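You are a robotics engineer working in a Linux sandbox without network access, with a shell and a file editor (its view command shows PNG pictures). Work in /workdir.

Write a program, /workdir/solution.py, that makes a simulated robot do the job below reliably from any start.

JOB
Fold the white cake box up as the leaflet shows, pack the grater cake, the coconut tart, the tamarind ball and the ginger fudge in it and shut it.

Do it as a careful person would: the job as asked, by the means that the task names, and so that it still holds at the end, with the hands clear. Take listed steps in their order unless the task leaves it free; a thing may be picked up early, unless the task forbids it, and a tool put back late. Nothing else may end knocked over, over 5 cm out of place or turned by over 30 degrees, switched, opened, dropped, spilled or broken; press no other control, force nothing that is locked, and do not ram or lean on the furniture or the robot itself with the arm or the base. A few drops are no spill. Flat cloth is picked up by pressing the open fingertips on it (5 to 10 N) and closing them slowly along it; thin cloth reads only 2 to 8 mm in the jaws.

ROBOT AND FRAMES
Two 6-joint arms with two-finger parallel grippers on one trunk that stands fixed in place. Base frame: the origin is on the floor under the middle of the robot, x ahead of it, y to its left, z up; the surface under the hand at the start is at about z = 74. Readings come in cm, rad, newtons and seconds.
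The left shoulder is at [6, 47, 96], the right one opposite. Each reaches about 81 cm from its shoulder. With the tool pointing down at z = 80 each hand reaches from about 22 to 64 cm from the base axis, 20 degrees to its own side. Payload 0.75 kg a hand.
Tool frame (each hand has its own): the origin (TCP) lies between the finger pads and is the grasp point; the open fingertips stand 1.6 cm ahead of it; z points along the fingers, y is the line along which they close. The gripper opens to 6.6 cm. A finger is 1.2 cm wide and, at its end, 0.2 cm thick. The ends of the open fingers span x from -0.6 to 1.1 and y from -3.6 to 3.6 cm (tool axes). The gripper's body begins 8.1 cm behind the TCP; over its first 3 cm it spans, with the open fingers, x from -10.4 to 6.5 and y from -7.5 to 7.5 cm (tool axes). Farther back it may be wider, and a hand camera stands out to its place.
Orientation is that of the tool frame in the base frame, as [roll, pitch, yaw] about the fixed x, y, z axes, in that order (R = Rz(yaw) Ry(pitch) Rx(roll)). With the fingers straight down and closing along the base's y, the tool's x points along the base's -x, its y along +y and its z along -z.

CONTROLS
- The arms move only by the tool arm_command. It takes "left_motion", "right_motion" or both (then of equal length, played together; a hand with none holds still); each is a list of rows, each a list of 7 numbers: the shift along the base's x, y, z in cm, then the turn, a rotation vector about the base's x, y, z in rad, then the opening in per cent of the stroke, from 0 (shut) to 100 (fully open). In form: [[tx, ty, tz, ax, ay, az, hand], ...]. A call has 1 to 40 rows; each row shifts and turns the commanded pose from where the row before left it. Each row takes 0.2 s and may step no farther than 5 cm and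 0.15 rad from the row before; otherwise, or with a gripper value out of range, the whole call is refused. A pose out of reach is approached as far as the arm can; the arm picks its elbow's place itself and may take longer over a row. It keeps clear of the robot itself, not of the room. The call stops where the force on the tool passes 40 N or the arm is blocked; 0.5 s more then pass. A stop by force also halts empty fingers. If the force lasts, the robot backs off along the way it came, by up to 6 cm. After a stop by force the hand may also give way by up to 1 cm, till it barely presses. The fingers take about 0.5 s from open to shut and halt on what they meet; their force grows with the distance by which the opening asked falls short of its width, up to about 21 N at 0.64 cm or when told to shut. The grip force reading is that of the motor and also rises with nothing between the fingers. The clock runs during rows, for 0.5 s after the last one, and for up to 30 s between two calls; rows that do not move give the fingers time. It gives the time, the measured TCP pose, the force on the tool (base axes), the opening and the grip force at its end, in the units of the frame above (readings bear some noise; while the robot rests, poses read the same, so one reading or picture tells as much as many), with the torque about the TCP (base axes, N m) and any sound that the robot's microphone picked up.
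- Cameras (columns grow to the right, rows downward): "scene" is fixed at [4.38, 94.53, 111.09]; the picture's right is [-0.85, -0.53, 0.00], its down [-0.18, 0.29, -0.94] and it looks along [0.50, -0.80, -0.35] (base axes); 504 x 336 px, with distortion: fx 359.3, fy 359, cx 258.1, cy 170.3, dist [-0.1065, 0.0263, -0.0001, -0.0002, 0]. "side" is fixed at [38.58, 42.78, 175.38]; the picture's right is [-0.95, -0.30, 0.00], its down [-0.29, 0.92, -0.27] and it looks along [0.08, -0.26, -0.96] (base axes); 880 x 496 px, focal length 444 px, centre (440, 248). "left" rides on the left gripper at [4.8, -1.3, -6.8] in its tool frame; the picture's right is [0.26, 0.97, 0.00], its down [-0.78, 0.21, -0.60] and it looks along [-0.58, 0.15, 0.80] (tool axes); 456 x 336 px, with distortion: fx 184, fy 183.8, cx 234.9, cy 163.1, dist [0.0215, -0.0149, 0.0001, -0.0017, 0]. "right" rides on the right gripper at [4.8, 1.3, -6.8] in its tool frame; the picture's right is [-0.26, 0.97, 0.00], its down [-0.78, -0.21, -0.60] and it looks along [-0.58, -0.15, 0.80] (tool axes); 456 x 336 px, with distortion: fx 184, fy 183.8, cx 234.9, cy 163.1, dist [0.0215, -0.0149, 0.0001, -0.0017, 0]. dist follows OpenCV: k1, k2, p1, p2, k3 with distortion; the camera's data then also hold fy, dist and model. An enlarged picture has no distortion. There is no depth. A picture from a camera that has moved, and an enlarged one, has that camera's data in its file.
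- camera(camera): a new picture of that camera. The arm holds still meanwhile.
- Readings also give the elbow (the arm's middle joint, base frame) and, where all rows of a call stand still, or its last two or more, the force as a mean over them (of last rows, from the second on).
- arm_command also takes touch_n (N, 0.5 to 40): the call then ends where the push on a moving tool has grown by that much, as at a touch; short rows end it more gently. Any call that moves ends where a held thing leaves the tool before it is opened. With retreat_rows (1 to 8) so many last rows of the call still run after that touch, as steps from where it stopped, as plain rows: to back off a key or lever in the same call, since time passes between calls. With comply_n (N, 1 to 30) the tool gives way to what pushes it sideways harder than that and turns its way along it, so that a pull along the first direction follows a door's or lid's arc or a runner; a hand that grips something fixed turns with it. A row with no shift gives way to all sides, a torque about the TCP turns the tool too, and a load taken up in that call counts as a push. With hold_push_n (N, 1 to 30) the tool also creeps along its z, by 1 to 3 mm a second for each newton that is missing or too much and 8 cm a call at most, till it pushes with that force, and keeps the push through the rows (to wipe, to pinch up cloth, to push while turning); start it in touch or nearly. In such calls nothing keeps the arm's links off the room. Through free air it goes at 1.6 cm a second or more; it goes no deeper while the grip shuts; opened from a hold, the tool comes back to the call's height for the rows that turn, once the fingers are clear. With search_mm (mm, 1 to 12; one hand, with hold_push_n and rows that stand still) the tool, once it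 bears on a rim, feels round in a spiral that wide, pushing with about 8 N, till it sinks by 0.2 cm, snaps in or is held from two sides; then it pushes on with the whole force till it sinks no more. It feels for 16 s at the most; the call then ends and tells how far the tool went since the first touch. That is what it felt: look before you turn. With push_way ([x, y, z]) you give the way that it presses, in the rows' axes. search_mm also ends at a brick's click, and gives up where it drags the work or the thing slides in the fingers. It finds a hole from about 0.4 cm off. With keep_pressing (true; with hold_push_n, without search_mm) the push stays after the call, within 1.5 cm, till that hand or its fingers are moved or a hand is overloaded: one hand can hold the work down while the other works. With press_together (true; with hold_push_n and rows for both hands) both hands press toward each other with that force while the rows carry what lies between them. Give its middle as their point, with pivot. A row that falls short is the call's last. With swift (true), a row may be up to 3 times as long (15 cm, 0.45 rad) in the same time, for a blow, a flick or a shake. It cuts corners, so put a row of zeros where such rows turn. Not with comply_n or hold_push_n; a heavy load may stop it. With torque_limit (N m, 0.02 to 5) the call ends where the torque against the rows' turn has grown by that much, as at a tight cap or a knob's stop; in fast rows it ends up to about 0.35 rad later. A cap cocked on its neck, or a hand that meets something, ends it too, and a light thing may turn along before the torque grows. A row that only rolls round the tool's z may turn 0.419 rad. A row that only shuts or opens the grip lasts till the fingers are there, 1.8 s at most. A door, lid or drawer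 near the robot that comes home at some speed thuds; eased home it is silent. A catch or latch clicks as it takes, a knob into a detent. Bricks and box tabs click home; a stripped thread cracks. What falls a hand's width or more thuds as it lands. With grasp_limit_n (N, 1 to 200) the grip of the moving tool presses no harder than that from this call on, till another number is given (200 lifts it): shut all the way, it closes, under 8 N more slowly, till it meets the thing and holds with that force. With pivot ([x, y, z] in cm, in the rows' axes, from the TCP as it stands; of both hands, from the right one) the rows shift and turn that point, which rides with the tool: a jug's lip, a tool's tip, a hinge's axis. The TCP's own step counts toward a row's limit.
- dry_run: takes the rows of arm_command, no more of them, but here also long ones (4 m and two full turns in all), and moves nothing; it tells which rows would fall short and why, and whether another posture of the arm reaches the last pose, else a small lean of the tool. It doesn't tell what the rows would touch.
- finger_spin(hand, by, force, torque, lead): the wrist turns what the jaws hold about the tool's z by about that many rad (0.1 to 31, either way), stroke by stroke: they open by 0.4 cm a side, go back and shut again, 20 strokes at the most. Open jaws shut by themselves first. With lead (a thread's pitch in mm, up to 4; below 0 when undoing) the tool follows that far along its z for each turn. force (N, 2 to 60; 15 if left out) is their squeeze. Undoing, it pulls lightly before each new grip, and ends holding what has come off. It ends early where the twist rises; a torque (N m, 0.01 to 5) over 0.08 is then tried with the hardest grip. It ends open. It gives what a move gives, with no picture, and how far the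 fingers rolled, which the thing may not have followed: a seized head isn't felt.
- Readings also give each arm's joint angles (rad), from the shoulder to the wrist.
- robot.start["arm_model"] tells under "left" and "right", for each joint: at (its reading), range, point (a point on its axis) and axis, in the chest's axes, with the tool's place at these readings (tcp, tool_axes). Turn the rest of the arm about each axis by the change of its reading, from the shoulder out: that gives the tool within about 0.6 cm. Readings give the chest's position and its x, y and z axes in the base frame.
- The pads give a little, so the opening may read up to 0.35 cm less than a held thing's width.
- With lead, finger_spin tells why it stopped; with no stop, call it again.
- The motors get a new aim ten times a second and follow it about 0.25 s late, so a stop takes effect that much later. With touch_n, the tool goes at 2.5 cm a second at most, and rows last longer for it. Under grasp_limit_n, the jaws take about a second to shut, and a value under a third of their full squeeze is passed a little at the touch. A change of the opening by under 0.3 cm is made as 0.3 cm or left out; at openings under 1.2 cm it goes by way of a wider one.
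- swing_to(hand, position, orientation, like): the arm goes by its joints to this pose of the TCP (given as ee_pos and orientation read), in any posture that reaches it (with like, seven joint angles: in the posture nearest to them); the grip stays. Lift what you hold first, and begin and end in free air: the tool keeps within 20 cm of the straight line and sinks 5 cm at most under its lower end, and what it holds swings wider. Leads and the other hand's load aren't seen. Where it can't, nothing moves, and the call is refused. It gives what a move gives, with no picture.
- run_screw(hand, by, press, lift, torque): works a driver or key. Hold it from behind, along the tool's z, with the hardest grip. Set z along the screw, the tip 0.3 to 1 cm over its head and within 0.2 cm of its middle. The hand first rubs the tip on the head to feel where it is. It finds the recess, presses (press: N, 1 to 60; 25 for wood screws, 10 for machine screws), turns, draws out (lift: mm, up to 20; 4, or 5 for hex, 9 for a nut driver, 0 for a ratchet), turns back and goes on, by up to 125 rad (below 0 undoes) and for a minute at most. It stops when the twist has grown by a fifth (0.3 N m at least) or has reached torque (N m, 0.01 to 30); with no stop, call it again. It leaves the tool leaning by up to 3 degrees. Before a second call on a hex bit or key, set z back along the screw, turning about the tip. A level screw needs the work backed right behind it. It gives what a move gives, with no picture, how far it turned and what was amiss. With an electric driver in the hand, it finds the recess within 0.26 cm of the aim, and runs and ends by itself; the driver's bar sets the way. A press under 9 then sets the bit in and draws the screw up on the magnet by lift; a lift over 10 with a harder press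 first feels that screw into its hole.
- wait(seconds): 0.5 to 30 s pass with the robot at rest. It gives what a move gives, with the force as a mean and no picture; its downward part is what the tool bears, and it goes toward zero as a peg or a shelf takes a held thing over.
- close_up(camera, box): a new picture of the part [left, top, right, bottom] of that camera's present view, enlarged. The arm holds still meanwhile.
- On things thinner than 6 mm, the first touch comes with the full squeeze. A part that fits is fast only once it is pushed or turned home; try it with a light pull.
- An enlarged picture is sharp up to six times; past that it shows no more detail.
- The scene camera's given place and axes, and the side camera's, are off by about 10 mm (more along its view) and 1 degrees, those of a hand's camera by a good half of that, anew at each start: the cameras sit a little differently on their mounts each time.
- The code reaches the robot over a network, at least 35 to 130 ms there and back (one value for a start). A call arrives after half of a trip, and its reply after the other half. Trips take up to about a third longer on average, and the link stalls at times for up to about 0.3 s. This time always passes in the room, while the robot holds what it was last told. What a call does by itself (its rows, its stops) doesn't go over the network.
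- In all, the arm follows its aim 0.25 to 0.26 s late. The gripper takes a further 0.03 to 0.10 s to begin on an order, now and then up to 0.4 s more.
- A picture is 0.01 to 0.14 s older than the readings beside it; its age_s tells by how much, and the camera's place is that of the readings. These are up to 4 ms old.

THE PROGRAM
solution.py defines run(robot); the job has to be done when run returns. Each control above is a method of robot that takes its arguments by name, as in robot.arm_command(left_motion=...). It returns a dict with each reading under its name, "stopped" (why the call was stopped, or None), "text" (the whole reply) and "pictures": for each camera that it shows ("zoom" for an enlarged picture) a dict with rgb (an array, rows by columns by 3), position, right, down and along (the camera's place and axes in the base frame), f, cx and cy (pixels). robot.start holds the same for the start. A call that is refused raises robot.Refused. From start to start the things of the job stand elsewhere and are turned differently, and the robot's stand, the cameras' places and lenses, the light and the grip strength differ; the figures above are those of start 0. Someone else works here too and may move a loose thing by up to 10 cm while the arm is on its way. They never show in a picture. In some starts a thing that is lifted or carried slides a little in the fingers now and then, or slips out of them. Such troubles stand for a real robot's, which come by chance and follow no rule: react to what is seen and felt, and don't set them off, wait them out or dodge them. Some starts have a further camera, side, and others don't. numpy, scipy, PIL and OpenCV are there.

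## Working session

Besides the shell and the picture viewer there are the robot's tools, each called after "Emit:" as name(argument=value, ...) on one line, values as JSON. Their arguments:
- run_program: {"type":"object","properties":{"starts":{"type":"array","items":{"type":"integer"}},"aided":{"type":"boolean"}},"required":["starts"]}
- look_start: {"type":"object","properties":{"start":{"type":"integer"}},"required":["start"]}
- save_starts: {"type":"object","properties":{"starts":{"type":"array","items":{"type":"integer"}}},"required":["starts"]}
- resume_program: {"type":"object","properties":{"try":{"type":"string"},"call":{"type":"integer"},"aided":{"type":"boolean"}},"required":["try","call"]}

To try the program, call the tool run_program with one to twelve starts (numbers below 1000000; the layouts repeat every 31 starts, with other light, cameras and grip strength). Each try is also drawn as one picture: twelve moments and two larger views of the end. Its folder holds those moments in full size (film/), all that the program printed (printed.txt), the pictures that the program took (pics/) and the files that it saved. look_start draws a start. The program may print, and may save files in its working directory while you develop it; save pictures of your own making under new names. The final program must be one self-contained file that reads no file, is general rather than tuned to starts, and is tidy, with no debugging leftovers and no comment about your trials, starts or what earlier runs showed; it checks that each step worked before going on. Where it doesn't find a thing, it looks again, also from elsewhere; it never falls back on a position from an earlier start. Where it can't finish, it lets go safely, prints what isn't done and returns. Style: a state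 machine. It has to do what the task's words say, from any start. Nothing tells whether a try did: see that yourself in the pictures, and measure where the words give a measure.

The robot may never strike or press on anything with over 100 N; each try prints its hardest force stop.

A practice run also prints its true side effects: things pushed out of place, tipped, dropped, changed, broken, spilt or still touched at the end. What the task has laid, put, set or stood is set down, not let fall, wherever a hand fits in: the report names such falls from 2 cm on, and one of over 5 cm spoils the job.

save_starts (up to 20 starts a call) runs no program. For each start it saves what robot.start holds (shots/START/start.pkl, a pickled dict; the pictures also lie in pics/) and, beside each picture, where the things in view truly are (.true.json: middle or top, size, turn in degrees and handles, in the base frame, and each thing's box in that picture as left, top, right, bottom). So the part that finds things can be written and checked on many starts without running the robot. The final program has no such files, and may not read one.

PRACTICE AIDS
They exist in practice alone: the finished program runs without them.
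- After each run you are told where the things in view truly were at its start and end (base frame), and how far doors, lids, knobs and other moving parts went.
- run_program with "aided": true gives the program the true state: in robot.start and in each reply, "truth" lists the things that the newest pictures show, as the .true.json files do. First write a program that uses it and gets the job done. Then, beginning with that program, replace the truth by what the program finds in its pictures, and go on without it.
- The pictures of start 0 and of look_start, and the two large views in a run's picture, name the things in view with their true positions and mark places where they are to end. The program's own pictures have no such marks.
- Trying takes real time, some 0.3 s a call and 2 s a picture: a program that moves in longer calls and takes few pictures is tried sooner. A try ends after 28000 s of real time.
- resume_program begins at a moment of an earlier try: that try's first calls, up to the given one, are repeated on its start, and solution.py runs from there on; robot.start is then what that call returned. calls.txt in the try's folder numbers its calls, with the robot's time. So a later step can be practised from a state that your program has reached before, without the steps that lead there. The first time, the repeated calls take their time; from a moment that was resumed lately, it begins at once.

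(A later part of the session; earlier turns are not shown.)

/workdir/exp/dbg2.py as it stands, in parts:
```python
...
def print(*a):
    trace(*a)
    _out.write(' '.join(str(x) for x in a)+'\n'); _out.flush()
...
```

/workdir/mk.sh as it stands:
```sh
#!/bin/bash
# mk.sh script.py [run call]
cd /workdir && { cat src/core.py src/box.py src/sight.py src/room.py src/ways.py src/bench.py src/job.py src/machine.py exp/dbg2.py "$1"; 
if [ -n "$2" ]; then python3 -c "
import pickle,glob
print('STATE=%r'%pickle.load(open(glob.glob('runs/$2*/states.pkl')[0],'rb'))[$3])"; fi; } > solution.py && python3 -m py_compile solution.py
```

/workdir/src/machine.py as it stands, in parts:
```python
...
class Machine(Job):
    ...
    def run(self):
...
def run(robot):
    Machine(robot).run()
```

Emit:
resume_program(try="191_start21", call=479, aided=true)

```text
start 21: the program ran to its end; ended at 872 s after 21 calls; force stops 0; side effects: sweet tray was pushed out of place; picture: runs/194_start21/film.png
truly, at the start (base frame, cm): white cake box middle [47.7, 34.2, 74.1], turned -22.0 degrees; grater cake middle [44.4, -1.4, 75.5], turned -16.0 degrees; white cake box inside top [47.8, 34.4, 74.3], turned -22.0 degrees; coconut tart middle [51.9, -4.1, 75.4], turned -20.0 degrees; tamarind ball middle [47.2, 6.5, 75.7], turned -20.0 degrees; ginger fudge middle [54.8, 3.8, 75.4], turned 60.0 degrees; white cake box left side middle [37.9, 38.3, 74.1], turned to 0.0 degrees (shut 90.0, open 0.0); white cake box left back ear middle [42.1, 48.5, 74.1], turned to 0.0 degrees (shut 90.0, open 0.0); white cake box back wall middle [51.9, 44.5, 74.1], turned to -0.0 degrees (shut 90.0, open 0.0); white cake box left front ear middle [33.6, 27.9, 74.1],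 turned to -0.0 degrees (shut 90.0, open 0.0); white cake box front wall middle [43.5, 23.9, 74.1], turned to -0.0 degrees (shut 90.0, open 0.0); white cake box right side middle [57.5, 30.2, 74.1], turned to 0.0 degrees (shut 90.0, open 0.0); white cake box wall top middle [42.4, 21.4, 74.1], turned to -0.0 degrees (shut 90.0, open 0.0); white cake box left lid wing middle [47.2, 58.3, 74.1], turned to 0.0 degrees (shut 90.0, open 0.0); white cake box right back ear middle [61.7, 40.4, 74.1], turned to 0.0 degrees (shut 90.0, open 0.0); white cake box lid middle [56.0, 54.3, 74.1], turned to 0.0 degrees (shut 90.0, open 0.0)
truly, at the end (base frame, cm): white cake box middle [36.8, 6.7, 74.1], turned -15.0 degrees; grater cake middle [48.3, -15.4, 75.5], turned -15.0 degrees; white cake box inside top [36.8, 6.9, 74.3], turned -15.0 degrees; coconut tart middle [56.0, -18.2, 75.4], turned -20.0 degrees; tamarind ball middle [51.3, -7.5, 75.7], turned -20.0 degrees; ginger fudge middle [58.9, -10.3, 75.4], turned 60.0 degrees; white cake box left side middle [29.0, 8.8, 76.6], turned to 91.5 degrees (shut 90.0, open 0.0); white cake box left back ear middle [33.8, 16.3, 76.5], turned to 87.4 degrees (shut 90.0, open 0.0); white cake box left lid wing middle [34.4, 26.7, 83.0], turned to 98.3 degrees (shut 90.0, open 0.0); white cake box back wall middle [39.6, 17.2, 75.3], turned to 27.7 degrees (shut 90.0, open 0.0); white cake box left front ear middle [29.7, 0.0, 76.5], turned to 89.6 degrees (shut 90.0, open 0.0); white cake box wall top middle [34.7, -1.3, 79.1], turned to 87.8 degrees (shut 90.0, open 0.0); white cake box right back ear middle [44.2, 13.5, 76.6], turned to 87.8 degrees (shut 90.0, open 0.0); white cake box lid middle [41.8, 25.6, 81.3], turned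 to 9.0 degrees (shut 90.0, open 0.0); white cake box inner wall middle [34.8, -1.0, 76.7], turned to 91.4 degrees (shut 90.0, open 0.0); white cake box front wall middle [34.6, -1.7, 76.6], turned to 89.4 degrees (shut 90.0, open 0.0)
truly, parts that move: white cake box left side turns from 90 (shut) to 0 (open) degrees: 0 at the start, 0 to 147.5 on the way, 91.5 at the end; white cake box left back ear turns from 90 (shut) to 0 (open) degrees: 0 at the start, -27.3 to 157.3 on the way, 87.4 at the end; white cake box back wall turns from 90 (shut) to 0 (open) degrees: -0 at the start, -2.7 to 87.2 on the way, 27.7 at the end; white cake box left front ear turns from 90 (shut) to 0 (open) degrees: -0 at the start, -26.9 to 158.3 on the way, 89.6 at the end; white cake box front wall turns from 90 (shut) to 0 (open) degrees: -0 at the start, -5.8 to 91 on the way, 89.4 at the end; white cake box right side turns from 90 (shut) to 0 (open) degrees: 0 at the start, 0 to 148.1 on the way, 89.7 at the end; white cake box wall top turns from 90 (shut) to 0 (open) degrees: -0 at the start, -3.3 to 97.3 on the way, 87.8 at the end; white cake box left lid wing turns from 90 (shut) to 0 (open) degrees: 0 at the start, 0 to 171.9 on the way, 98.3 at the end
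```

```bash
cd /workdir && cat $(ls -d runs/* | tail -1)/out.txt | cut -c1-150 | head -40
```

```text
479 find_again t845
   487 0.82 0.2s (31.7 -14.1 0) d[0.4 0.4 0.1] 0 fwall=90/89 top=86/88 inner=93/91 bwall=25/? lid=13/? flap=61/63 Lside=90/90 Lfear=90/90 Lbear=87/86 
487 carry t852
   492 0.75 0.6s (31.7 -14.2 0) d[0.4 0.3 0.1] 0
      l [3, -10, 0] m0.04
   500 0.85 0.2s (37.1 7.0 -15) d[0.3 0.3 0.1] 0
500 pack grater cake t871
EXC 500 ^^^
  File "solution.py", line 2068, in script
    j.lost=[{}]; j.done.discard('lost'); j.until='pack'; j.run()
                                                         ~~~~~^^
  File "solution.py", line 1953, in run
    while step and self.step(*step):
                   ~~~~~~~~~^^^^^^^
  File "solution.py", line 2057, in step
    if getattr(s,'until',None)==state.__name__: raise SystemError('until')
                                                ^^^^^^^^^^^^^^^^^^^^^^^^^^
SystemError: until

END 500
```

```bash
cd /workdir && cat > exp/mix.py <<'E'
NOSIDE=lambda robot:int(abs(robot.start['left_ee_pos'][0])*100+.5)%3>0
def script(j):
    print(' cams',[v.name for v in j.fixed]); j.run()
E
./mk.sh exp/mix.py
```

```text
(no output)
```

Emit:
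run_program(starts=[41,52,63,64,69,70,71,74,75,77,78,79], aided=true)

```text
start 41: the program ran to its end; ended at 1023 s after 697 calls; force stops 0; side effects: none; picture: runs/195_start41/film.png
truly, at the start (base frame, cm): white cake box middle [47.7, 29.3, 74.1], turned 35.0 degrees; grater cake middle [43.5, 1.4, 75.5], turned -133.0 degrees; white cake box inside top [47.6, 29.5, 74.3], turned 35.0 degrees; coconut tart middle [37.7, -4.1, 75.4], turned -137.0 degrees; tamarind ball middle [49.3, -4.7, 75.7], turned -137.0 degrees; ginger fudge middle [43.5, -10.2, 75.4], turned -57.0 degrees; cooling tray middle [43.5, -4.4, 74.6], turned -137.0 degrees; white cake box left back ear middle [32.7, 32.3, 74.1], turned to 0.0 degrees (shut 90.0, open 0.0); white cake box left front ear middle [45.5, 14.0, 74.1], turned to -0.0 degrees (shut 90.0, open 0.0); white cake box left side middle [39.0, 23.2, 74.1], turned to 0.0 degrees (shut 90.0, open 0.0); white cake box back wall middle [41.3, 38.4, 74.1], turned to -0.0 degrees (shut 90.0, open 0.0); white cake box left lid wing middle [27.2, 41.8, 74.1], turned to 0.0 degrees (shut 90.0, open 0.0); white cake box lid middle [35.2, 47.1, 74.1], turned to 0.0 degrees (shut 90.0, open 0.0); white cake box front wall middle [54.1, 20.2, 74.1], turned to -0.0 degrees (shut 90.0, open 0.0); white cake box right back ear middle [50.0, 44.5, 74.1], turned to 0.0 degrees (shut 90.0, open 0.0); white cake box right side middle [56.4, 35.5, 74.1], turned to 0.0 degrees (shut 90.0, open 0.0)
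truly, at the end (base frame, cm): white cake box middle [36.6, 20.5, 74.1], turned -12.0 degrees; white cake box inside top [36.7, 20.6, 74.3], turned -12.0 degrees; white cake box left back ear middle [33.0, 29.7, 76.6], turned to 89.4 degrees (shut 90.0, open 0.0); white cake box back wall middle [38.4, 29.1, 76.6], turned to 87.6 degrees (shut 90.0, open 0.0); white cake box lid middle [36.8, 21.2, 78.7], turned to 94.7 degrees (shut 90.0, open 0.0); white cake box left lid wing middle [29.6, 22.4, 76.8], turned to 101.8 degrees (shut 90.0, open 0.0); white cake box left side middle [28.6, 22.1, 76.6], turned to 90.0 degrees (shut 90.0, open 0.0); cooling tray middle [43.5, -4.7, 74.6], turned -136.0 degrees; white cake box right lid wing middle [44.0, 19.4, 76.8], turned to 99.1 degrees (shut 90.0, open 0.0); white cake box right side middle [44.6, 18.8, 76.6], turned to 89.8 degrees (shut 90.0, open 0.0); white cake box wall top middle [35.0, 12.3, 79.1], turned to 85.4 degrees (shut 90.0, open 0.0); white cake box lid flap middle [35.1, 13.1, 76.4], turned to 85.0 degrees (shut 90.0, open 0.0); white cake box inner wall middle [35.0, 12.7, 76.7], turned to 93.7 degrees (shut 90.0, open 0.0); white cake box front wall middle [34.9, 12.0, 76.6], turned to 89.4 degrees (shut 90.0, open 0.0)
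truly, parts that move: white cake box left back ear turns from 90 (shut) to 0 (open) degrees: 0 at the start, -28.7 to 157.2 on the way, 89.4 at the end; white cake box left front ear turns from 90 (shut) to 0 (open) degrees: -0 at the start, -28.1 to 158.9 on the way, 89.6 at the end; white cake box left side turns from 90 (shut) to 0 (open) degrees: 0 at the start, 0 to 148.3 on the way, 90 at the end; white cake box back wall turns from 90 (shut) to 0 (open) degrees: -0 at the start, -2.7 to 90.5 on the way, 87.6 at the end; white cake box left lid wing turns from 90 (shut) to 0 (open) degrees: 0 at the start, 0 to 171.9 on the way, 101.8 at the end; white cake box lid turns from 90 (shut) to 0 (open) degrees: 0 at the start, -0.1 to 94.7 on the way, 94.7 at the end; white cake box front wall turns from 90 (shut) to 0 (open) degrees: -0 at the start, -5.7 to 90.8 on the way, 89.4 at the end; white cake box right back ear turns from 90 (shut) to 0 (open) degrees: 0 at the start, -31.1 to 158.7 on the way, 89.4 at the end

start 52: the program ran to its end; ended at 965 s after 593 calls; force stops 0; side effects: none; picture: runs/195_start52/film.png
truly, at the start (base frame, cm): white cake box middle [47.7, 34.2, 74.1], turned -22.0 degrees; grater cake middle [44.4, -1.4, 75.5], turned -16.0 degrees; white cake box inside top [47.8, 34.4, 74.3], turned -22.0 degrees; coconut tart middle [51.9, -4.1, 75.4], turned -20.0 degrees; tamarind ball middle [47.2, 6.5, 75.7], turned -20.0 degrees; ginger fudge middle [54.8, 3.8, 75.4], turned 60.0 degrees; cooling tray middle [49.6, 1.2, 74.6], turned -20.0 degrees; white cake box left side middle [37.9, 38.3, 74.1], turned to 0.0 degrees (shut 90.0, open 0.0); white cake box left back ear middle [42.1, 48.5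, 74.1], turned to 0.0 degrees (shut 90.0, open 0.0); white cake box back wall middle [52.0, 44.5, 74.1], turned to -0.0 degrees (shut 90.0, open 0.0); white cake box left front ear middle [33.6, 27.9, 74.1], turned to -0.0 degrees (shut 90.0, open 0.0); white cake box front wall middle [43.5, 23.9, 74.1], turned to -0.0 degrees (shut 90.0, open 0.0); white cake box right side middle [57.5, 30.2, 74.1], turned to 0.0 degrees (shut 90.0, open 0.0); white cake box inner wall middle [41.4, 18.8, 74.1], turned to 0.0 degrees (shut 90.0, open 0.0); white cake box right back ear middle [61.7, 40.4, 74.1], turned to 0.0 degrees (shut 90.0, open 0.0); white cake box left lid wing middle [47.2, 58.3, 74.1], turned to 0.0 degrees (shut 90.0, open 0.0)
truly, at the end (base frame, cm): white cake box middle [35.9, 22.2, 74.1], turned -12.0 degrees; grater cake middle [39.2, 23.5, 75.4], turned -12.0 degrees; white cake box inside top [35.9, 22.4, 74.3], turned -12.0 degrees; coconut tart middle [32.4, 20.1, 75.3], turned 9.0 degrees; tamarind ball middle [38.4, 18.1, 75.6], turned 8.0 degrees; ginger fudge middle [33.3, 25.3, 75.3], turned 79.0 degrees; white cake box left back ear middle [32.3, 31.5, 76.6], turned to 89.4 degrees (shut 90.0, open 0.0); white cake box back wall middle [37.7, 30.8, 76.6], turned to 87.6 degrees (shut 90.0, open 0.0); white cake box lid middle [36.0, 22.9, 78.7], turned to 94.7 degrees (shut 90.0, open 0.0); white cake box right back ear middle [42.9, 29.2, 76.6], turned to 89.4 degrees (shut 90.0, open 0.0); white cake box left lid wing middle [28.8, 24.2, 76.8], turned to 101.7 degrees (shut 90.0, open 0.0); white cake box left side middle [27.9, 23.9, 76.6], turned to 89.6 degrees (shut 90.0, open 0.0); white cake box right lid wing middle [43.1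, 21.1, 76.8], turned to 102.0 degrees (shut 90.0, open 0.0); white cake box right side middle [43.8, 20.5, 76.6], turned to 89.7 degrees (shut 90.0, open 0.0); white cake box wall top middle [34.1, 14.0, 79.1], turned to 87.2 degrees (shut 90.0, open 0.0); white cake box lid flap middle [34.3, 14.9, 76.4], turned to 85.0 degrees (shut 90.0, open 0.0)
truly, parts that move: white cake box left side turns from 90 (shut) to 0 (open) degrees: 0 at the start, 0 to 148.5 on the way, 89.6 at the end; white cake box left back ear turns from 90 (shut) to 0 (open) degrees: 0 at the start, -28.9 to 156.5 on the way, 89.4 at the end; white cake box back wall turns from 90 (shut) to 0 (open) degrees: -0 at the start, -2.7 to 90.5 on the way, 87.6 at the end; white cake box left front ear turns from 90 (shut) to 0 (open) degrees: -0 at the start, -28.4 to 157.7 on the way, 89.6 at the end; white cake box front wall turns from 90 (shut) to 0 (open) degrees: -0 at the start, -3.7 to 90.6 on the way, 89.4 at the end; white cake box right side turns from 90 (shut) to 0 (open) degrees: 0 at the start, 0 to 148.2 on the way, 89.7 at the end; white cake box inner wall turns from 90 (shut) to 0 (open) degrees: 0 at the start, 0 to 109.4 on the way, 92 at the end; white cake box right back ear turns from 90 (shut) to 0 (open) degrees: 0 at the start, -27.9 to 160.1 on the way, 89.4 at the end

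start 63: the program ran to its end; ended at 1125 s after 689 calls; force stops 0; side effects: none; picture: runs/195_start63/film.png
truly, at the start (base frame, cm): white cake box middle [51.3, 27.0, 74.1], turned 15.0 degrees; grater cake middle [50.0, -5.6, 75.5], turned 148.0 degrees; white cake box inside top [51.2, 27.2, 74.3], turned 15.0 degrees; coconut tart middle [43.5, -0.9, 75.4], turned 144.0 degrees; tamarind ball middle [45.1, -12.4, 75.7], turned 144.0 degrees; ginger fudge middle [38.6, -7.7, 75.4], turned -136.0 degrees; white cake box left side middle [41.0, 24.3, 74.1], turned to 0.0 degrees (shut 90.0, open 0.0); white cake box left front ear middle [44.0, 13.4, 74.1], turned to -0.0 degrees (shut 90.0, open 0.0); white cake box left back ear middle [38.2, 35.0, 74.1], turned to 0.0 degrees (shut 90.0, open 0.0); white cake box front wall middle [54.2, 16.3, 74.1], turned to -0.0 degrees (shut 90.0, open 0.0); cooling tray middle [44.3, -6.7, 74.6], turned 144.0 degrees; white cake box back wall middle [48.4, 37.8, 74.1], turned to -0.0 degrees (shut 90.0, open 0.0); white cake box wall top middle [54.9, 13.6, 74.1], turned to -0.0 degrees (shut 90.0, open 0.0); white cake box inner wall middle [55.6, 10.9, 74.1], turned to 0.0 degrees (shut 90.0, open 0.0); white cake box left lid wing middle [36.3, 45.8, 74.1], turned to 0.0 degrees (shut 90.0, open 0.0); white cake box right side middle [61.5, 29.8, 74.1], turned to 0.0 degrees (shut 90.0, open 0.0)
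truly, at the end (base frame, cm): white cake box middle [36.4, 18.8, 74.1], turned -11.0 degrees; grater cake middle [40.1, 20.0, 75.4], turned 169.0 degrees; white cake box inside top [36.4, 19.0, 74.3], turned -11.0 degrees; coconut tart middle [32.8, 16.5, 75.3], turned 177.0 degrees; tamarind ball middle [39.0, 14.9, 75.6], turned 175.0 degrees; ginger fudge middle [33.8, 21.6, 75.3], turned -101.0 degrees; white cake box left back ear middle [32.6, 28.0, 76.6], turned to 89.4 degrees (shut 90.0, open 0.0); white cake box back wall middle [38.0, 27.4, 76.6], turned to 87.7 degrees (shut 90.0, open 0.0); cooling tray middle [44.0, -7.0, 74.6], turned 146.0 degrees; white cake box right back ear middle [43.2, 26.0, 76.6], turned to 89.5 degrees (shut 90.0, open 0.0); white cake box lid middle [36.5, 19.5, 78.7], turned to 94.6 degrees (shut 90.0, open 0.0); white cake box left lid wing middle [29.3, 20.6, 76.8], turned to 102.1 degrees (shut 90.0, open 0.0); white cake box left side middle [28.3, 20.4, 76.6], turned to 89.6 degrees (shut 90.0, open 0.0); white cake box right lid wing middle [43.6, 17.9, 76.8], turned to 102.0 degrees (shut 90.0, open 0.0); white cake box right side middle [44.4, 17.3, 76.6], turned to 89.6 degrees (shut 90.0, open 0.0); white cake box wall top middle [34.8, 10.6, 79.1], turned to 85.4 degrees (shut 90.0, open 0.0)
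truly, parts that move: white cake box left side turns from 90 (shut) to 0 (open) degrees: 0 at the start, 0 to 148.5 on the way, 89.6 at the end; white cake box left front ear turns from 90 (shut) to 0 (open) degrees: -0 at the start, -28.6 to 157.2 on the way, 89.6 at the end; white cake box left back ear turns from 90 (shut) to 0 (open) degrees: 0 at the start, -29.2 to 156.7 on the way, 89.4 at the end; white cake box front wall turns from 90 (shut) to 0 (open) degrees: -0 at the start, -4.3 to 90.8 on the way, 89.4 at the end; white cake box back wall turns from 90 (shut) to 0 (open) degrees: -0 at the start, -2.9 to 90.5 on the way, 87.7 at the end; white cake box wall top turns from 90 (shut) to 0 (open) degrees: -0 at the start, -3.1 to 97.3 on the way, 85.4 at the end; white cake box inner wall turns from 90 (shut) to 0 (open) degrees: 0 at the start, -6.4 to 109.6 on the way, 93.7 at the end; white cake box left lid wing turns from 90 (shut) to 0 (open) degrees: 0 at the start, 0 to 172 on the way, 102.1 at the end

start 64: the program ran to its end; ended at 1000 s after 601 calls; force stops 0; side effects: none; picture: runs/195_start64/film.png
truly, at the start (base frame, cm): white cake box middle [37.5, 20.8, 74.1], turned -33.0 degrees; grater cake middle [46.3, -12.5, 75.5], turned 18.0 degrees; white cake box inside top [37.6, 21.0, 74.3], turned -33.0 degrees; coconut tart middle [54.0, -10.5, 75.4], turned 14.0 degrees; tamarind ball middle [44.2, -4.4, 75.7], turned 14.0 degrees; ginger fudge middle [51.9, -2.4, 75.4], turned 94.0 degrees; white cake box front wall middle [31.5, 11.5, 74.1], turned to -0.0 degrees (shut 90.0, open 0.0); white cake box wall top middle [30.0, 9.1, 74.1], turned to -0.0 degrees (shut 90.0, open 0.0); white cake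 box left front ear middle [22.5, 17.1, 74.1], turned to -0.0 degrees (shut 90.0, open 0.0); white cake box inner wall middle [28.5, 6.8, 74.1], turned to 0.0 degrees (shut 90.0, open 0.0); cooling tray middle [49.1, -7.5, 74.6], turned 14.0 degrees; white cake box left side middle [28.6, 26.6, 74.1], turned to 0.0 degrees (shut 90.0, open 0.0); white cake box right front ear middle [40.4, 5.6, 74.1], turned to -0.0 degrees (shut 90.0, open 0.0); white cake box right side middle [46.5, 15.1, 74.1], turned to 0.0 degrees (shut 90.0, open 0.0); white cake box back wall middle [43.5, 30.2, 74.1], turned to -0.0 degrees (shut 90.0, open 0.0); white cake box left back ear middle [34.6, 35.9, 74.1], turned to 0.0 degrees (shut 90.0, open 0.0)
truly, at the end (base frame, cm): white cake box middle [36.4, 14.3, 74.1], turned -13.0 degrees; grater cake middle [40.0, 14.3, 75.4], turned 76.0 degrees; white cake box inside top [36.4, 14.4, 74.3], turned -13.0 degrees; coconut tart middle [32.8, 11.7, 75.3], turned 43.0 degrees; tamarind ball middle [38.5, 10.0, 75.6], turned 42.0 degrees; ginger fudge middle [34.3, 17.9, 75.3], turned 167.0 degrees; white cake box left back ear middle [33.1, 23.6, 76.6], turned to 89.4 degrees (shut 90.0, open 0.0); white cake box back wall middle [38.4, 22.8, 76.6], turned to 87.6 degrees (shut 90.0, open 0.0); white cake box right back ear middle [43.6, 21.1, 76.6], turned to 89.5 degrees (shut 90.0, open 0.0); cooling tray middle [48.4, -7.2, 74.6], turned 15.0 degrees; white cake box lid middle [36.6, 15.0, 78.7], turned to 94.7 degrees (shut 90.0, open 0.0); white cake box left lid wing middle [29.4, 16.4, 76.8], turned to 102.1 degrees (shut 90.0, open 0.0); white cake box left side middle [28.5, 16.2, 76.6], turned to 89.6 degrees (shut 90.0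, open 0.0); white cake box wall top middle [34.5, 6.1, 79.1], turned to 87.9 degrees (shut 90.0, open 0.0); white cake box right front ear middle [39.6, 4.9, 76.6], turned to 89.6 degrees (shut 90.0, open 0.0); white cake box front wall middle [34.4, 5.8, 76.6], turned to 89.4 degrees (shut 90.0, open 0.0)
truly, parts that move: white cake box front wall turns from 90 (shut) to 0 (open) degrees: -0 at the start, -4.9 to 90.7 on the way, 89.4 at the end; white cake box wall top turns from 90 (shut) to 0 (open) degrees: -0 at the start, -2.7 to 97.3 on the way, 87.9 at the end; white cake box left front ear turns from 90 (shut) to 0 (open) degrees: -0 at the start, -38.1 to 156.7 on the way, 89.6 at the end; white cake box inner wall turns from 90 (shut) to 0 (open) degrees: 0 at the start, -9 to 109 on the way, 91.3 at the end; white cake box left side turns from 90 (shut) to 0 (open) degrees: 0 at the start, 0 to 150.8 on the way, 89.6 at the end; white cake box right front ear turns from 90 (shut) to 0 (open) degrees: -0 at the start, -20.4 to 159.3 on the way, 89.6 at the end; white cake box right side turns from 90 (shut) to 0 (open) degrees: 0 at the start, 0 to 145.2 on the way, 89.6 at the end; white cake box back wall turns from 90 (shut) to 0 (open) degrees: -0 at the start, -2.7 to 90.5 on the way, 87.6 at the end

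start 69: the program ran to its end; ended at 1026 s after 683 calls; force stops 0; side effects: none; picture: runs/195_start69/film.png
truly, at the start (base frame, cm): white cake box middle [51.6, 25.9, 74.1], turned 1.0 degrees; grater cake middle [45.7, -9.4, 75.5], turned -9.0 degrees; white cake box inside top [51.6, 26.1, 74.3], turned 1.0 degrees; coconut tart middle [53.5, -11.2, 75.4], turned -13.0 degrees; tamarind ball middle [47.6, -1.3, 75.7], turned -13.0 degrees; ginger fudge middle [55.4, -3.0, 75.4], turned 67.0 degrees; cooling tray middle [50.5, -6.2, 74.6], turned -13.0 degrees; white cake box left side middle [41.0, 25.8, 74.1], turned to 0.0 degrees (shut 90.0, open 0.0); white cake box left front ear middle [41.2, 14.6, 74.1], turned to -0.0 degrees (shut 90.0, open 0.0); white cake box left back ear middle [40.9, 36.9, 74.1], turned to 0.0 degrees (shut 90.0, open 0.0); white cake box inner wall middle [51.8, 9.3, 74.1], turned to 0.0 degrees (shut 90.0, open 0.0); white cake box front wall middle [51.8, 14.8, 74.1], turned to -0.0 degrees (shut 90.0, open 0.0); white cake box wall top middle [51.8, 12.0, 74.1], turned to -0.0 degrees (shut 90.0, open 0.0); white cake box back wall middle [51.5, 37.1, 74.1], turned to -0.0 degrees (shut 90.0, open 0.0); white cake box right side middle [62.2, 26.1, 74.1], turned to 0.0 degrees (shut 90.0, open 0.0); white cake box left lid wing middle [41.8, 47.9, 74.1], turned to 0.0 degrees (shut 90.0, open 0.0)
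truly, at the end (base frame, cm): white cake box middle [41.3, 16.5, 74.1], turned -11.0 degrees; white cake box inside top [41.3, 16.6, 74.3], turned -11.0 degrees; white cake box back wall middle [43.0, 25.1, 76.6], turned to 87.6 degrees (shut 90.0, open 0.0); white cake box left lid wing middle [34.2, 18.3, 76.8], turned to 102.1 degrees (shut 90.0, open 0.0); white cake box left side middle [33.3, 18.1, 76.6], turned to 89.6 degrees (shut 90.0, open 0.0); white cake box lid middle [41.4, 17.2, 78.7], turned to 94.7 degrees (shut 90.0, open 0.0); cooling tray middle [49.6, -6.5, 74.6], turned -11.0 degrees; white cake box wall top middle [39.7, 8.3, 79.1], turned to 84.4 degrees (shut 90.0, open 0.0); white cake box front wall middle [39.6, 7.9, 76.6], turned to 89.4 degrees (shut 90.0, open 0.0); white cake box right lid wing middle [48.6, 15.5, 76.8], turned to 102.1 degrees (shut 90.0, open 0.0); white cake box right front ear middle [44.8, 7.3, 76.6], turned to 89.6 degrees (shut 90.0, open 0.0); white cake box inner wall middle [39.7, 8.6, 76.7], turned to 94.7 degrees (shut 90.0, open 0.0); white cake box lid flap middle [39.8, 9.1, 76.4], turned to 85.0 degrees (shut 90.0, open 0.0); white cake box right side middle [49.3, 14.9, 76.6], turned to 89.8 degrees (shut 90.0, open 0.0); cracked valve middle [42.0, -53.0, 75.0], turned -90.0 degrees
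truly, parts that move: white cake box left side turns from 90 (shut) to 0 (open) degrees: 0 at the start, 0 to 148.3 on the way, 89.6 at the end; white cake box left front ear turns from 90 (shut) to 0 (open) degrees: -0 at the start, -28.1 to 160.6 on the way, 89.6 at the end; white cake box left back ear turns from 90 (shut) to 0 (open) degrees: 0 at the start, -28.7 to 157.8 on the way, 89.5 at the end; white cake box inner wall turns from 90 (shut) to 0 (open) degrees: 0 at the start, -11.1 to 108.2 on the way, 94.7 at the end; white cake box front wall turns from 90 (shut) to 0 (open) degrees: -0 at the start, -2.3 to 90.7 on the way, 89.4 at the end; white cake box wall top turns from 90 (shut) to 0 (open) degrees: -0 at the start, -2.9 to 98 on the way, 84.4 at the end; white cake box back wall turns from 90 (shut) to 0 (open) degrees: -0 at the start, -2.7 to 90.5 on the way, 87.6 at the end; white cake box right side turns from 90 (shut) to 0 (open) degrees: 0 at the start, 0 to 147.1 on the way, 89.8 at the end

start 70: the program ran to its end; ended at 1028 s after 655 calls; force stops 0; side effects: sweet tray was pushed out of place; picture: runs/195_start70/film.png
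truly, at the start (base frame, cm): white cake box middle [41.5, 30.6, 74.1], turned 4.0 degrees; grater cake middle [48.4, 2.6, 75.5], turned -153.0 degrees; white cake box inside top [41.5, 30.7, 74.3], turned 4.0 degrees; coconut tart middle [41.1, -0.5, 75.4], turned -157.0 degrees; tamarind ball middle [51.7, -5.1, 75.7], turned -157.0 degrees; ginger fudge middle [44.3, -8.2, 75.4], turned -77.0 degrees; white cake box left side middle [30.9, 29.9, 74.1], turned to 0.0 degrees (shut 90.0, open 0.0); white cake box left front ear middle [31.7, 18.7, 74.1], turned to -0.0 degrees (shut 90.0, open 0.0); white cake box front wall middle [42.3, 19.5, 74.1], turned to -0.0 degrees (shut 90.0, open 0.0); white cake box wall top middle [42.4, 16.7, 74.1], turned to -0.0 degrees (shut 90.0, open 0.0); white cake box inner wall middle [42.6, 14.0, 74.1], turned to 0.0 degrees (shut 90.0, open 0.0); white cake box left back ear middle [30.2, 40.9, 74.1], turned to 0.0 degrees (shut 90.0, open 0.0); white cake box back wall middle [40.8, 41.7, 74.1], turned to -0.0 degrees (shut 90.0, open 0.0); white cake box right side middle [52.1, 31.3, 74.1], turned to 0.0 degrees (shut 90.0, open 0.0); white cake box right front ear middle [52.8, 20.1, 74.1], turned to -0.0 degrees (shut 90.0, open 0.0); white cake box right back ear middle [51.3, 42.3, 74.1], turned to 0.0 degrees (shut 90.0, open 0.0)
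truly, at the end (base frame, cm): white cake box middle [35.2, 7.5, 74.1], turned -15.0 degrees; grater cake middle [38.8, 9.1, 75.4], turned -105.0 degrees; white cake box inside top [35.3, 7.7, 74.3], turned -15.0 degrees; coconut tart middle [31.5, 5.3, 75.3], turned -130.0 degrees; tamarind ball middle [37.9, 4.4, 75.6], turned -132.0 degrees; ginger fudge middle [32.8, 10.4, 75.3], turned -104.0 degrees; white cake box lid flap middle [41.5, 31.0, 89.8], turned to 59.7 degrees (shut 90.0, open 0.0); white cake box left lid wing middle [32.7, 26.6, 83.9], turned to 102.7 degrees (shut 90.0, open 0.0); white cake box lid middle [40.0, 25.7, 82.3], turned to 10.2 degrees (shut 90.0, open 0.0); white cake box right lid wing middle [46.8, 22.8, 83.9], turned to 102.6 degrees (shut 90.0, open 0.0); white cake box wall top middle [33.1, -0.5, 79.1], turned to 87.7 degrees (shut 90.0, open 0.0); white cake box right front ear middle [38.2, -1.9, 76.7], turned to 89.6 degrees (shut 90.0, open 0.0); white cake box front wall middle [33.0, -0.9, 76.6], turned to 89.4 degrees (shut 90.0, open 0.0); white cake box inner wall middle [33.2, -0.2, 76.7], turned to 91.4 degrees (shut 90.0, open 0.0); cooling tray middle [51.0, -13.0, 74.6], turned -156.0 degrees; white cake box left front ear middle [28.0, 0.8, 76.6], turned to 89.6 degrees (shut 90.0, open 0.0)
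truly, parts that move: white cake box left side turns from 90 (shut) to 0 (open) degrees: 0 at the start, 0 to 148.7 on the way, 89.4 at the end; white cake box left front ear turns from 90 (shut) to 0 (open) degrees: -0 at the start, -29.4 to 159.4 on the way, 89.6 at the end; white cake box front wall turns from 90 (shut) to 0 (open) degrees: -0 at the start, -1.8 to 90.5 on the way, 89.4 at the end; white cake box wall top turns from 90 (shut) to 0 (open) degrees: -0 at the start, -6.1 to 97.3 on the way, 87.7 at the end; white cake box inner wall turns from 90 (shut) to 0 (open) degrees: 0 at the start, -7.7 to 107.8 on the way, 91.4 at the end; white cake box left back ear turns from 90 (shut) to 0 (open) degrees: 0 at the start, -29.9 to 156.7 on the way, 85.8 at the end; white cake box back wall turns from 90 (shut) to 0 (open) degrees: -0 at the start, -2.7 to 89.6 on the way, 32.6 at the end; white cake box right side turns from 90 (shut) to 0 (open) degrees: 0 at the start, 0 to 146.9 on the way, 89 at the end

start 71: the program ran to its end; ended at 994 s after 589 calls; force stops 0; side effects: none; picture: runs/195_start71/film.png
truly, at the start (base frame, cm): white cake box middle [46.6, 28.3, 74.1], turned -4.0 degrees; grater cake middle [50.3, 0.2, 75.5], turned -173.0 degrees; white cake box inside top [46.6, 28.5, 74.3], turned -4.0 degrees; coconut tart middle [42.3, -0.2, 75.4], turned -177.0 degrees; tamarind ball middle [50.7, -8.2, 75.7], turned -177.0 degrees; ginger fudge middle [42.7, -8.6, 75.4], turned -97.0 degrees; white cake box left front ear middle [35.3, 17.7, 74.1], turned to -0.0 degrees (shut 90.0, open 0.0); white cake box left side middle [36.0, 29.0, 74.1], turned to 0.0 degrees (shut 90.0, open 0.0); white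 cake box front wall middle [45.9, 17.2, 74.1], turned to -0.0 degrees (shut 90.0, open 0.0); white cake box wall top middle [45.7, 14.4, 74.1], turned to -0.0 degrees (shut 90.0, open 0.0); white cake box inner wall middle [45.5, 11.7, 74.1], turned to 0.0 degrees (shut 90.0, open 0.0); white cake box left back ear middle [36.7, 40.0, 74.1], turned to 0.0 degrees (shut 90.0, open 0.0); white cake box back wall middle [47.3, 39.4, 74.1], turned to -0.0 degrees (shut 90.0, open 0.0); white cake box right front ear middle [56.4, 16.4, 74.1], turned to -0.0 degrees (shut 90.0, open 0.0); cooling tray middle [46.5, -4.2, 74.6], turned -177.0 degrees; white cake box right side middle [57.2, 27.6, 74.1], turned to 0.0 degrees (shut 90.0, open 0.0)
truly, at the end (base frame, cm): white cake box middle [36.3, 17.2, 74.1], turned -12.0 degrees; grater cake middle [39.9, 17.8, 75.4], turned -103.0 degrees; white cake box inside top [36.3, 17.3, 74.3], turned -12.0 degrees; coconut tart middle [32.7, 15.3, 75.3], turned -150.0 degrees; tamarind ball middle [38.9, 14.0, 75.6], turned -150.0 degrees; ginger fudge middle [33.7, 20.4, 75.3], turned -102.0 degrees; white cake box left back ear middle [32.8, 26.5, 76.6], turned to 89.5 degrees (shut 90.0, open 0.0); white cake box back wall middle [38.2, 25.7, 76.6], turned to 87.6 degrees (shut 90.0, open 0.0); white cake box right back ear middle [43.4, 24.1, 76.6], turned to 89.5 degrees (shut 90.0, open 0.0); white cake box lid middle [36.5, 17.9, 78.7], turned to 94.7 degrees (shut 90.0, open 0.0); cooling tray middle [46.3, -5.2, 74.6], turned -177.0 degrees; white cake box left lid wing middle [29.3, 19.2, 76.8], turned to 102.1 degrees (shut 90.0, open 0.0); white cake box left side middle [28.3, 18.9, 76.6], turned to 89.6 degrees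 (shut 90.0, open 0.0); white cake box right lid wing middle [43.5, 16.0, 76.8], turned to 102.0 degrees (shut 90.0, open 0.0); white cake box wall top middle [34.5, 9.0, 79.1], turned to 86.8 degrees (shut 90.0, open 0.0); white cake box right side middle [44.3, 15.4, 76.6], turned to 89.6 degrees (shut 90.0, open 0.0)
truly, parts that move: white cake box left front ear turns from 90 (shut) to 0 (open) degrees: -0 at the start, -27.5 to 157.2 on the way, 89.6 at the end; white cake box left side turns from 90 (shut) to 0 (open) degrees: 0 at the start, 0 to 147.8 on the way, 89.6 at the end; white cake box front wall turns from 90 (shut) to 0 (open) degrees: -0 at the start, -6 to 91.2 on the way, 89.4 at the end; white cake box wall top turns from 90 (shut) to 0 (open) degrees: -0 at the start, -2.8 to 97.3 on the way, 86.8 at the end; white cake box inner wall turns from 90 (shut) to 0 (open) degrees: 0 at the start, -6.2 to 109.1 on the way, 92.3 at the end; white cake box left back ear turns from 90 (shut) to 0 (open) degrees: 0 at the start, -27.8 to 156.2 on the way, 89.5 at the end; white cake box back wall turns from 90 (shut) to 0 (open) degrees: -0 at the start, -2.7 to 90.5 on the way, 87.6 at the end; white cake box right front ear turns from 90 (shut) to 0 (open) degrees: -0 at the start, -16.6 to 157.9 on the way, 89.6 at the end

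start 74: the program ran to its end; ended at 1076 s after 702 calls; force stops 0; side effects: none; picture: runs/195_start74/film.png
truly, at the start (base frame, cm): white cake box middle [50.3, 23.8, 74.1], turned -4.0 degrees; grater cake middle [51.1, -2.7, 75.5], turned -165.0 degrees; white cake box inside top [50.4, 24.0, 74.3], turned -4.0 degrees; coconut tart middle [43.3, -4.3, 75.4], turned -169.0 degrees; tamarind ball middle [52.8, -10.9, 75.7], turned -169.0 degrees; ginger fudge middle [45.0, -12.5, 75.4], turned -89.0 degrees; white cake box left side middle [39.8, 24.5, 74.1], turned to 0.0 degrees (shut 90.0, open 0.0); white cake box left front ear middle [39.1, 13.2, 74.1], turned to -0.0 degrees (shut 90.0, open 0.0); white cake box left back ear middle [40.5, 35.5, 74.1], turned to 0.0 degrees (shut 90.0, open 0.0); cooling tray middle [48.1, -7.6, 74.6], turned -169.0 degrees; white cake box front wall middle [49.7, 12.7, 74.1], turned to -0.0 degrees (shut 90.0, open 0.0); white cake box wall top middle [49.5, 9.9, 74.1], turned to -0.0 degrees (shut 90.0, open 0.0); white cake box back wall middle [51.0, 34.9, 74.1], turned to -0.0 degrees (shut 90.0, open 0.0); white cake box inner wall middle [49.3, 7.2, 74.1], turned to 0.0 degrees (shut 90.0, open 0.0); white cake box left lid wing middle [42.1, 46.4, 74.1], turned to 0.0 degrees (shut 90.0, open 0.0); white cake box right side middle [60.9, 23.1, 74.1], turned to 0.0 degrees (shut 90.0, open 0.0)
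truly, at the end (base frame, cm): white cake box middle [36.7, 13.9, 74.1], turned -12.0 degrees; white cake box inside top [36.8, 14.1, 74.3], turned -12.0 degrees; white cake box left back ear middle [33.2, 23.2, 76.6], turned to 89.5 degrees (shut 90.0, open 0.0); white cake box back wall middle [38.6, 22.5, 76.6], turned to 87.6 degrees (shut 90.0, open 0.0); cooling tray middle [49.2, -7.7, 74.6], turned -170.0 degrees; white cake box wall top middle [35.0, 5.7, 79.1], turned to 86.5 degrees (shut 90.0, open 0.0); white cake box lid middle [36.9, 14.6, 78.7], turned to 94.7 degrees (shut 90.0, open 0.0); white cake box left lid wing middle [29.7, 15.9, 76.8], turned to 102.2 degrees (shut 90.0, open 0.0); white cake box left side middle [28.8, 15.6, 76.6], turned to 89.6 degrees (shut 90.0, open 0.0); white cake box front wall middle [34.9, 5.4, 76.6], turned to 89.4 degrees (shut 90.0, open 0.0); white cake box inner wall middle [35.0, 6.1, 76.7], turned to 92.6 degrees (shut 90.0, open 0.0); white cake box lid flap middle [35.1, 6.5, 76.4], turned to 85.0 degrees (shut 90.0, open 0.0); white cake box right lid wing middle [44.0, 12.8, 76.8], turned to 102.3 degrees (shut 90.0, open 0.0); white cake box right side middle [44.7, 12.2, 76.6], turned to 90.1 degrees (shut 90.0, open 0.0)
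truly, parts that move: white cake box left side turns from 90 (shut) to 0 (open) degrees: 0 at the start, 0 to 153.9 on the way, 89.6 at the end; white cake box left front ear turns from 90 (shut) to 0 (open) degrees: -0 at the start, -49.4 to 158 on the way, 89.6 at the end; white cake box left back ear turns from 90 (shut) to 0 (open) degrees: 0 at the start, -49.8 to 156 on the way, 89.5 at the end; white cake box front wall turns from 90 (shut) to 0 (open) degrees: -0 at the start, -8.3 to 90.9 on the way, 89.4 at the end; white cake box wall top turns from 90 (shut) to 0 (open) degrees: -0 at the start, -9.3 to 98.1 on the way, 86.5 at the end; white cake box back wall turns from 90 (shut) to 0 (open) degrees: -0 at the start, -2.7 to 90.5 on the way, 87.6 at the end; white cake box inner wall turns from 90 (shut) to 0 (open) degrees: 0 at the start, -18.8 to 109.5 on the way, 92.6 at the end; white cake box left lid wing turns from 90 (shut) to 0 (open) degrees: 0 at the start, 0 to 172 on the way, 102.2 at the end

start 75: the program ran to its end; ended at 1070 s after 676 calls; force stops 0; side effects: none; picture: runs/195_start75/film.png
truly, at the start (base frame, cm): white cake box middle [54.1, 34.4, 74.1], turned 2.0 degrees; grater cake middle [39.7, -1.0, 75.5], turned -48.0 degrees; white cake box inside top [54.1, 34.5, 74.3], turned 2.0 degrees; coconut tart middle [44.6, -7.2, 75.4], turned -52.0 degrees; tamarind ball middle [46.3, 4.2, 75.7], turned -52.0 degrees; ginger fudge middle [51.2, -2.0, 75.4], turned 28.0 degrees; white cake box left side middle [43.5, 34.0, 74.1], turned to 0.0 degrees (shut 90.0, open 0.0); white cake box left back ear middle [43.2, 45.1, 74.1], turned to 0.0 degrees (shut 90.0, open 0.0); white cake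 box back wall middle [53.8, 45.5, 74.1], turned to -0.0 degrees (shut 90.0, open 0.0); white cake box left front ear middle [43.9, 22.8, 74.1], turned to -0.0 degrees (shut 90.0, open 0.0); white cake box front wall middle [54.5, 23.2, 74.1], turned to -0.0 degrees (shut 90.0, open 0.0); white cake box left lid wing middle [43.9, 56.1, 74.1], turned to 0.0 degrees (shut 90.0, open 0.0); white cake box wall top middle [54.6, 20.4, 74.1], turned to -0.0 degrees (shut 90.0, open 0.0); white cake box lid middle [53.5, 56.1, 74.1], turned to 0.0 degrees (shut 90.0, open 0.0); white cake box right side middle [64.7, 34.7, 74.1], turned to 0.0 degrees (shut 90.0, open 0.0); white cake box right back ear middle [64.4, 45.7, 74.1], turned to 0.0 degrees (shut 90.0, open 0.0)
truly, at the end (base frame, cm): white cake box middle [36.2, 19.9, 74.1], turned -12.0 degrees; white cake box inside top [36.3, 20.1, 74.3], turned -12.0 degrees; white cake box left back ear middle [32.7, 29.3, 76.6], turned to 89.4 degrees (shut 90.0, open 0.0); white cake box back wall middle [38.1, 28.5, 76.6], turned to 87.6 degrees (shut 90.0, open 0.0); white cake box lid middle [36.4, 20.6, 78.7], turned to 94.7 degrees (shut 90.0, open 0.0); white cake box left lid wing middle [29.2, 22.0, 76.8], turned to 102.1 degrees (shut 90.0, open 0.0); white cake box left side middle [28.3, 21.7, 76.6], turned to 89.7 degrees (shut 90.0, open 0.0); cooling tray middle [44.8, -1.6, 74.6], turned -51.0 degrees; white cake box right lid wing middle [43.5, 18.8, 76.8], turned to 102.1 degrees (shut 90.0, open 0.0); white cake box right side middle [44.2, 18.2, 76.6], turned to 89.7 degrees (shut 90.0, open 0.0); white cake box wall top middle [34.5, 11.8, 79.1], turned to 80.4 degrees (shut 90.0, open 0.0);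 white cake box lid flap middle [34.6, 12.6, 76.4], turned to 85.1 degrees (shut 90.0, open 0.0); white cake box inner wall middle [34.5, 12.2, 76.7], turned to 98.7 degrees (shut 90.0, open 0.0); white cake box front wall middle [34.4, 11.5, 76.6], turned to 89.5 degrees (shut 90.0, open 0.0)
truly, parts that move: white cake box left side turns from 90 (shut) to 0 (open) degrees: 0 at the start, 0 to 152 on the way, 89.7 at the end; white cake box left back ear turns from 90 (shut) to 0 (open) degrees: 0 at the start, -43.2 to 156.3 on the way, 89.4 at the end; white cake box back wall turns from 90 (shut) to 0 (open) degrees: -0 at the start, -2.7 to 90.5 on the way, 87.6 at the end; white cake box left front ear turns from 90 (shut) to 0 (open) degrees: -0 at the start, -42.7 to 158.8 on the way, 89.6 at the end; white cake box front wall turns from 90 (shut) to 0 (open) degrees: -0 at the start, -2.2 to 90.8 on the way, 89.5 at the end; white cake box left lid wing turns from 90 (shut) to 0 (open) degrees: 0 at the start, 0 to 172 on the way, 102.1 at the end; white cake box wall top turns from 90 (shut) to 0 (open) degrees: -0 at the start, -3.1 to 97.1 on the way, 80.4 at the end; white cake box lid turns from 90 (shut) to 0 (open) degrees: 0 at the start, -2.4 to 94.7 on the way, 94.7 at the end

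start 77: the program ran to its end; ended at 1024 s after 597 calls; force stops 0; side effects: none; picture: runs/195_start77/film.png
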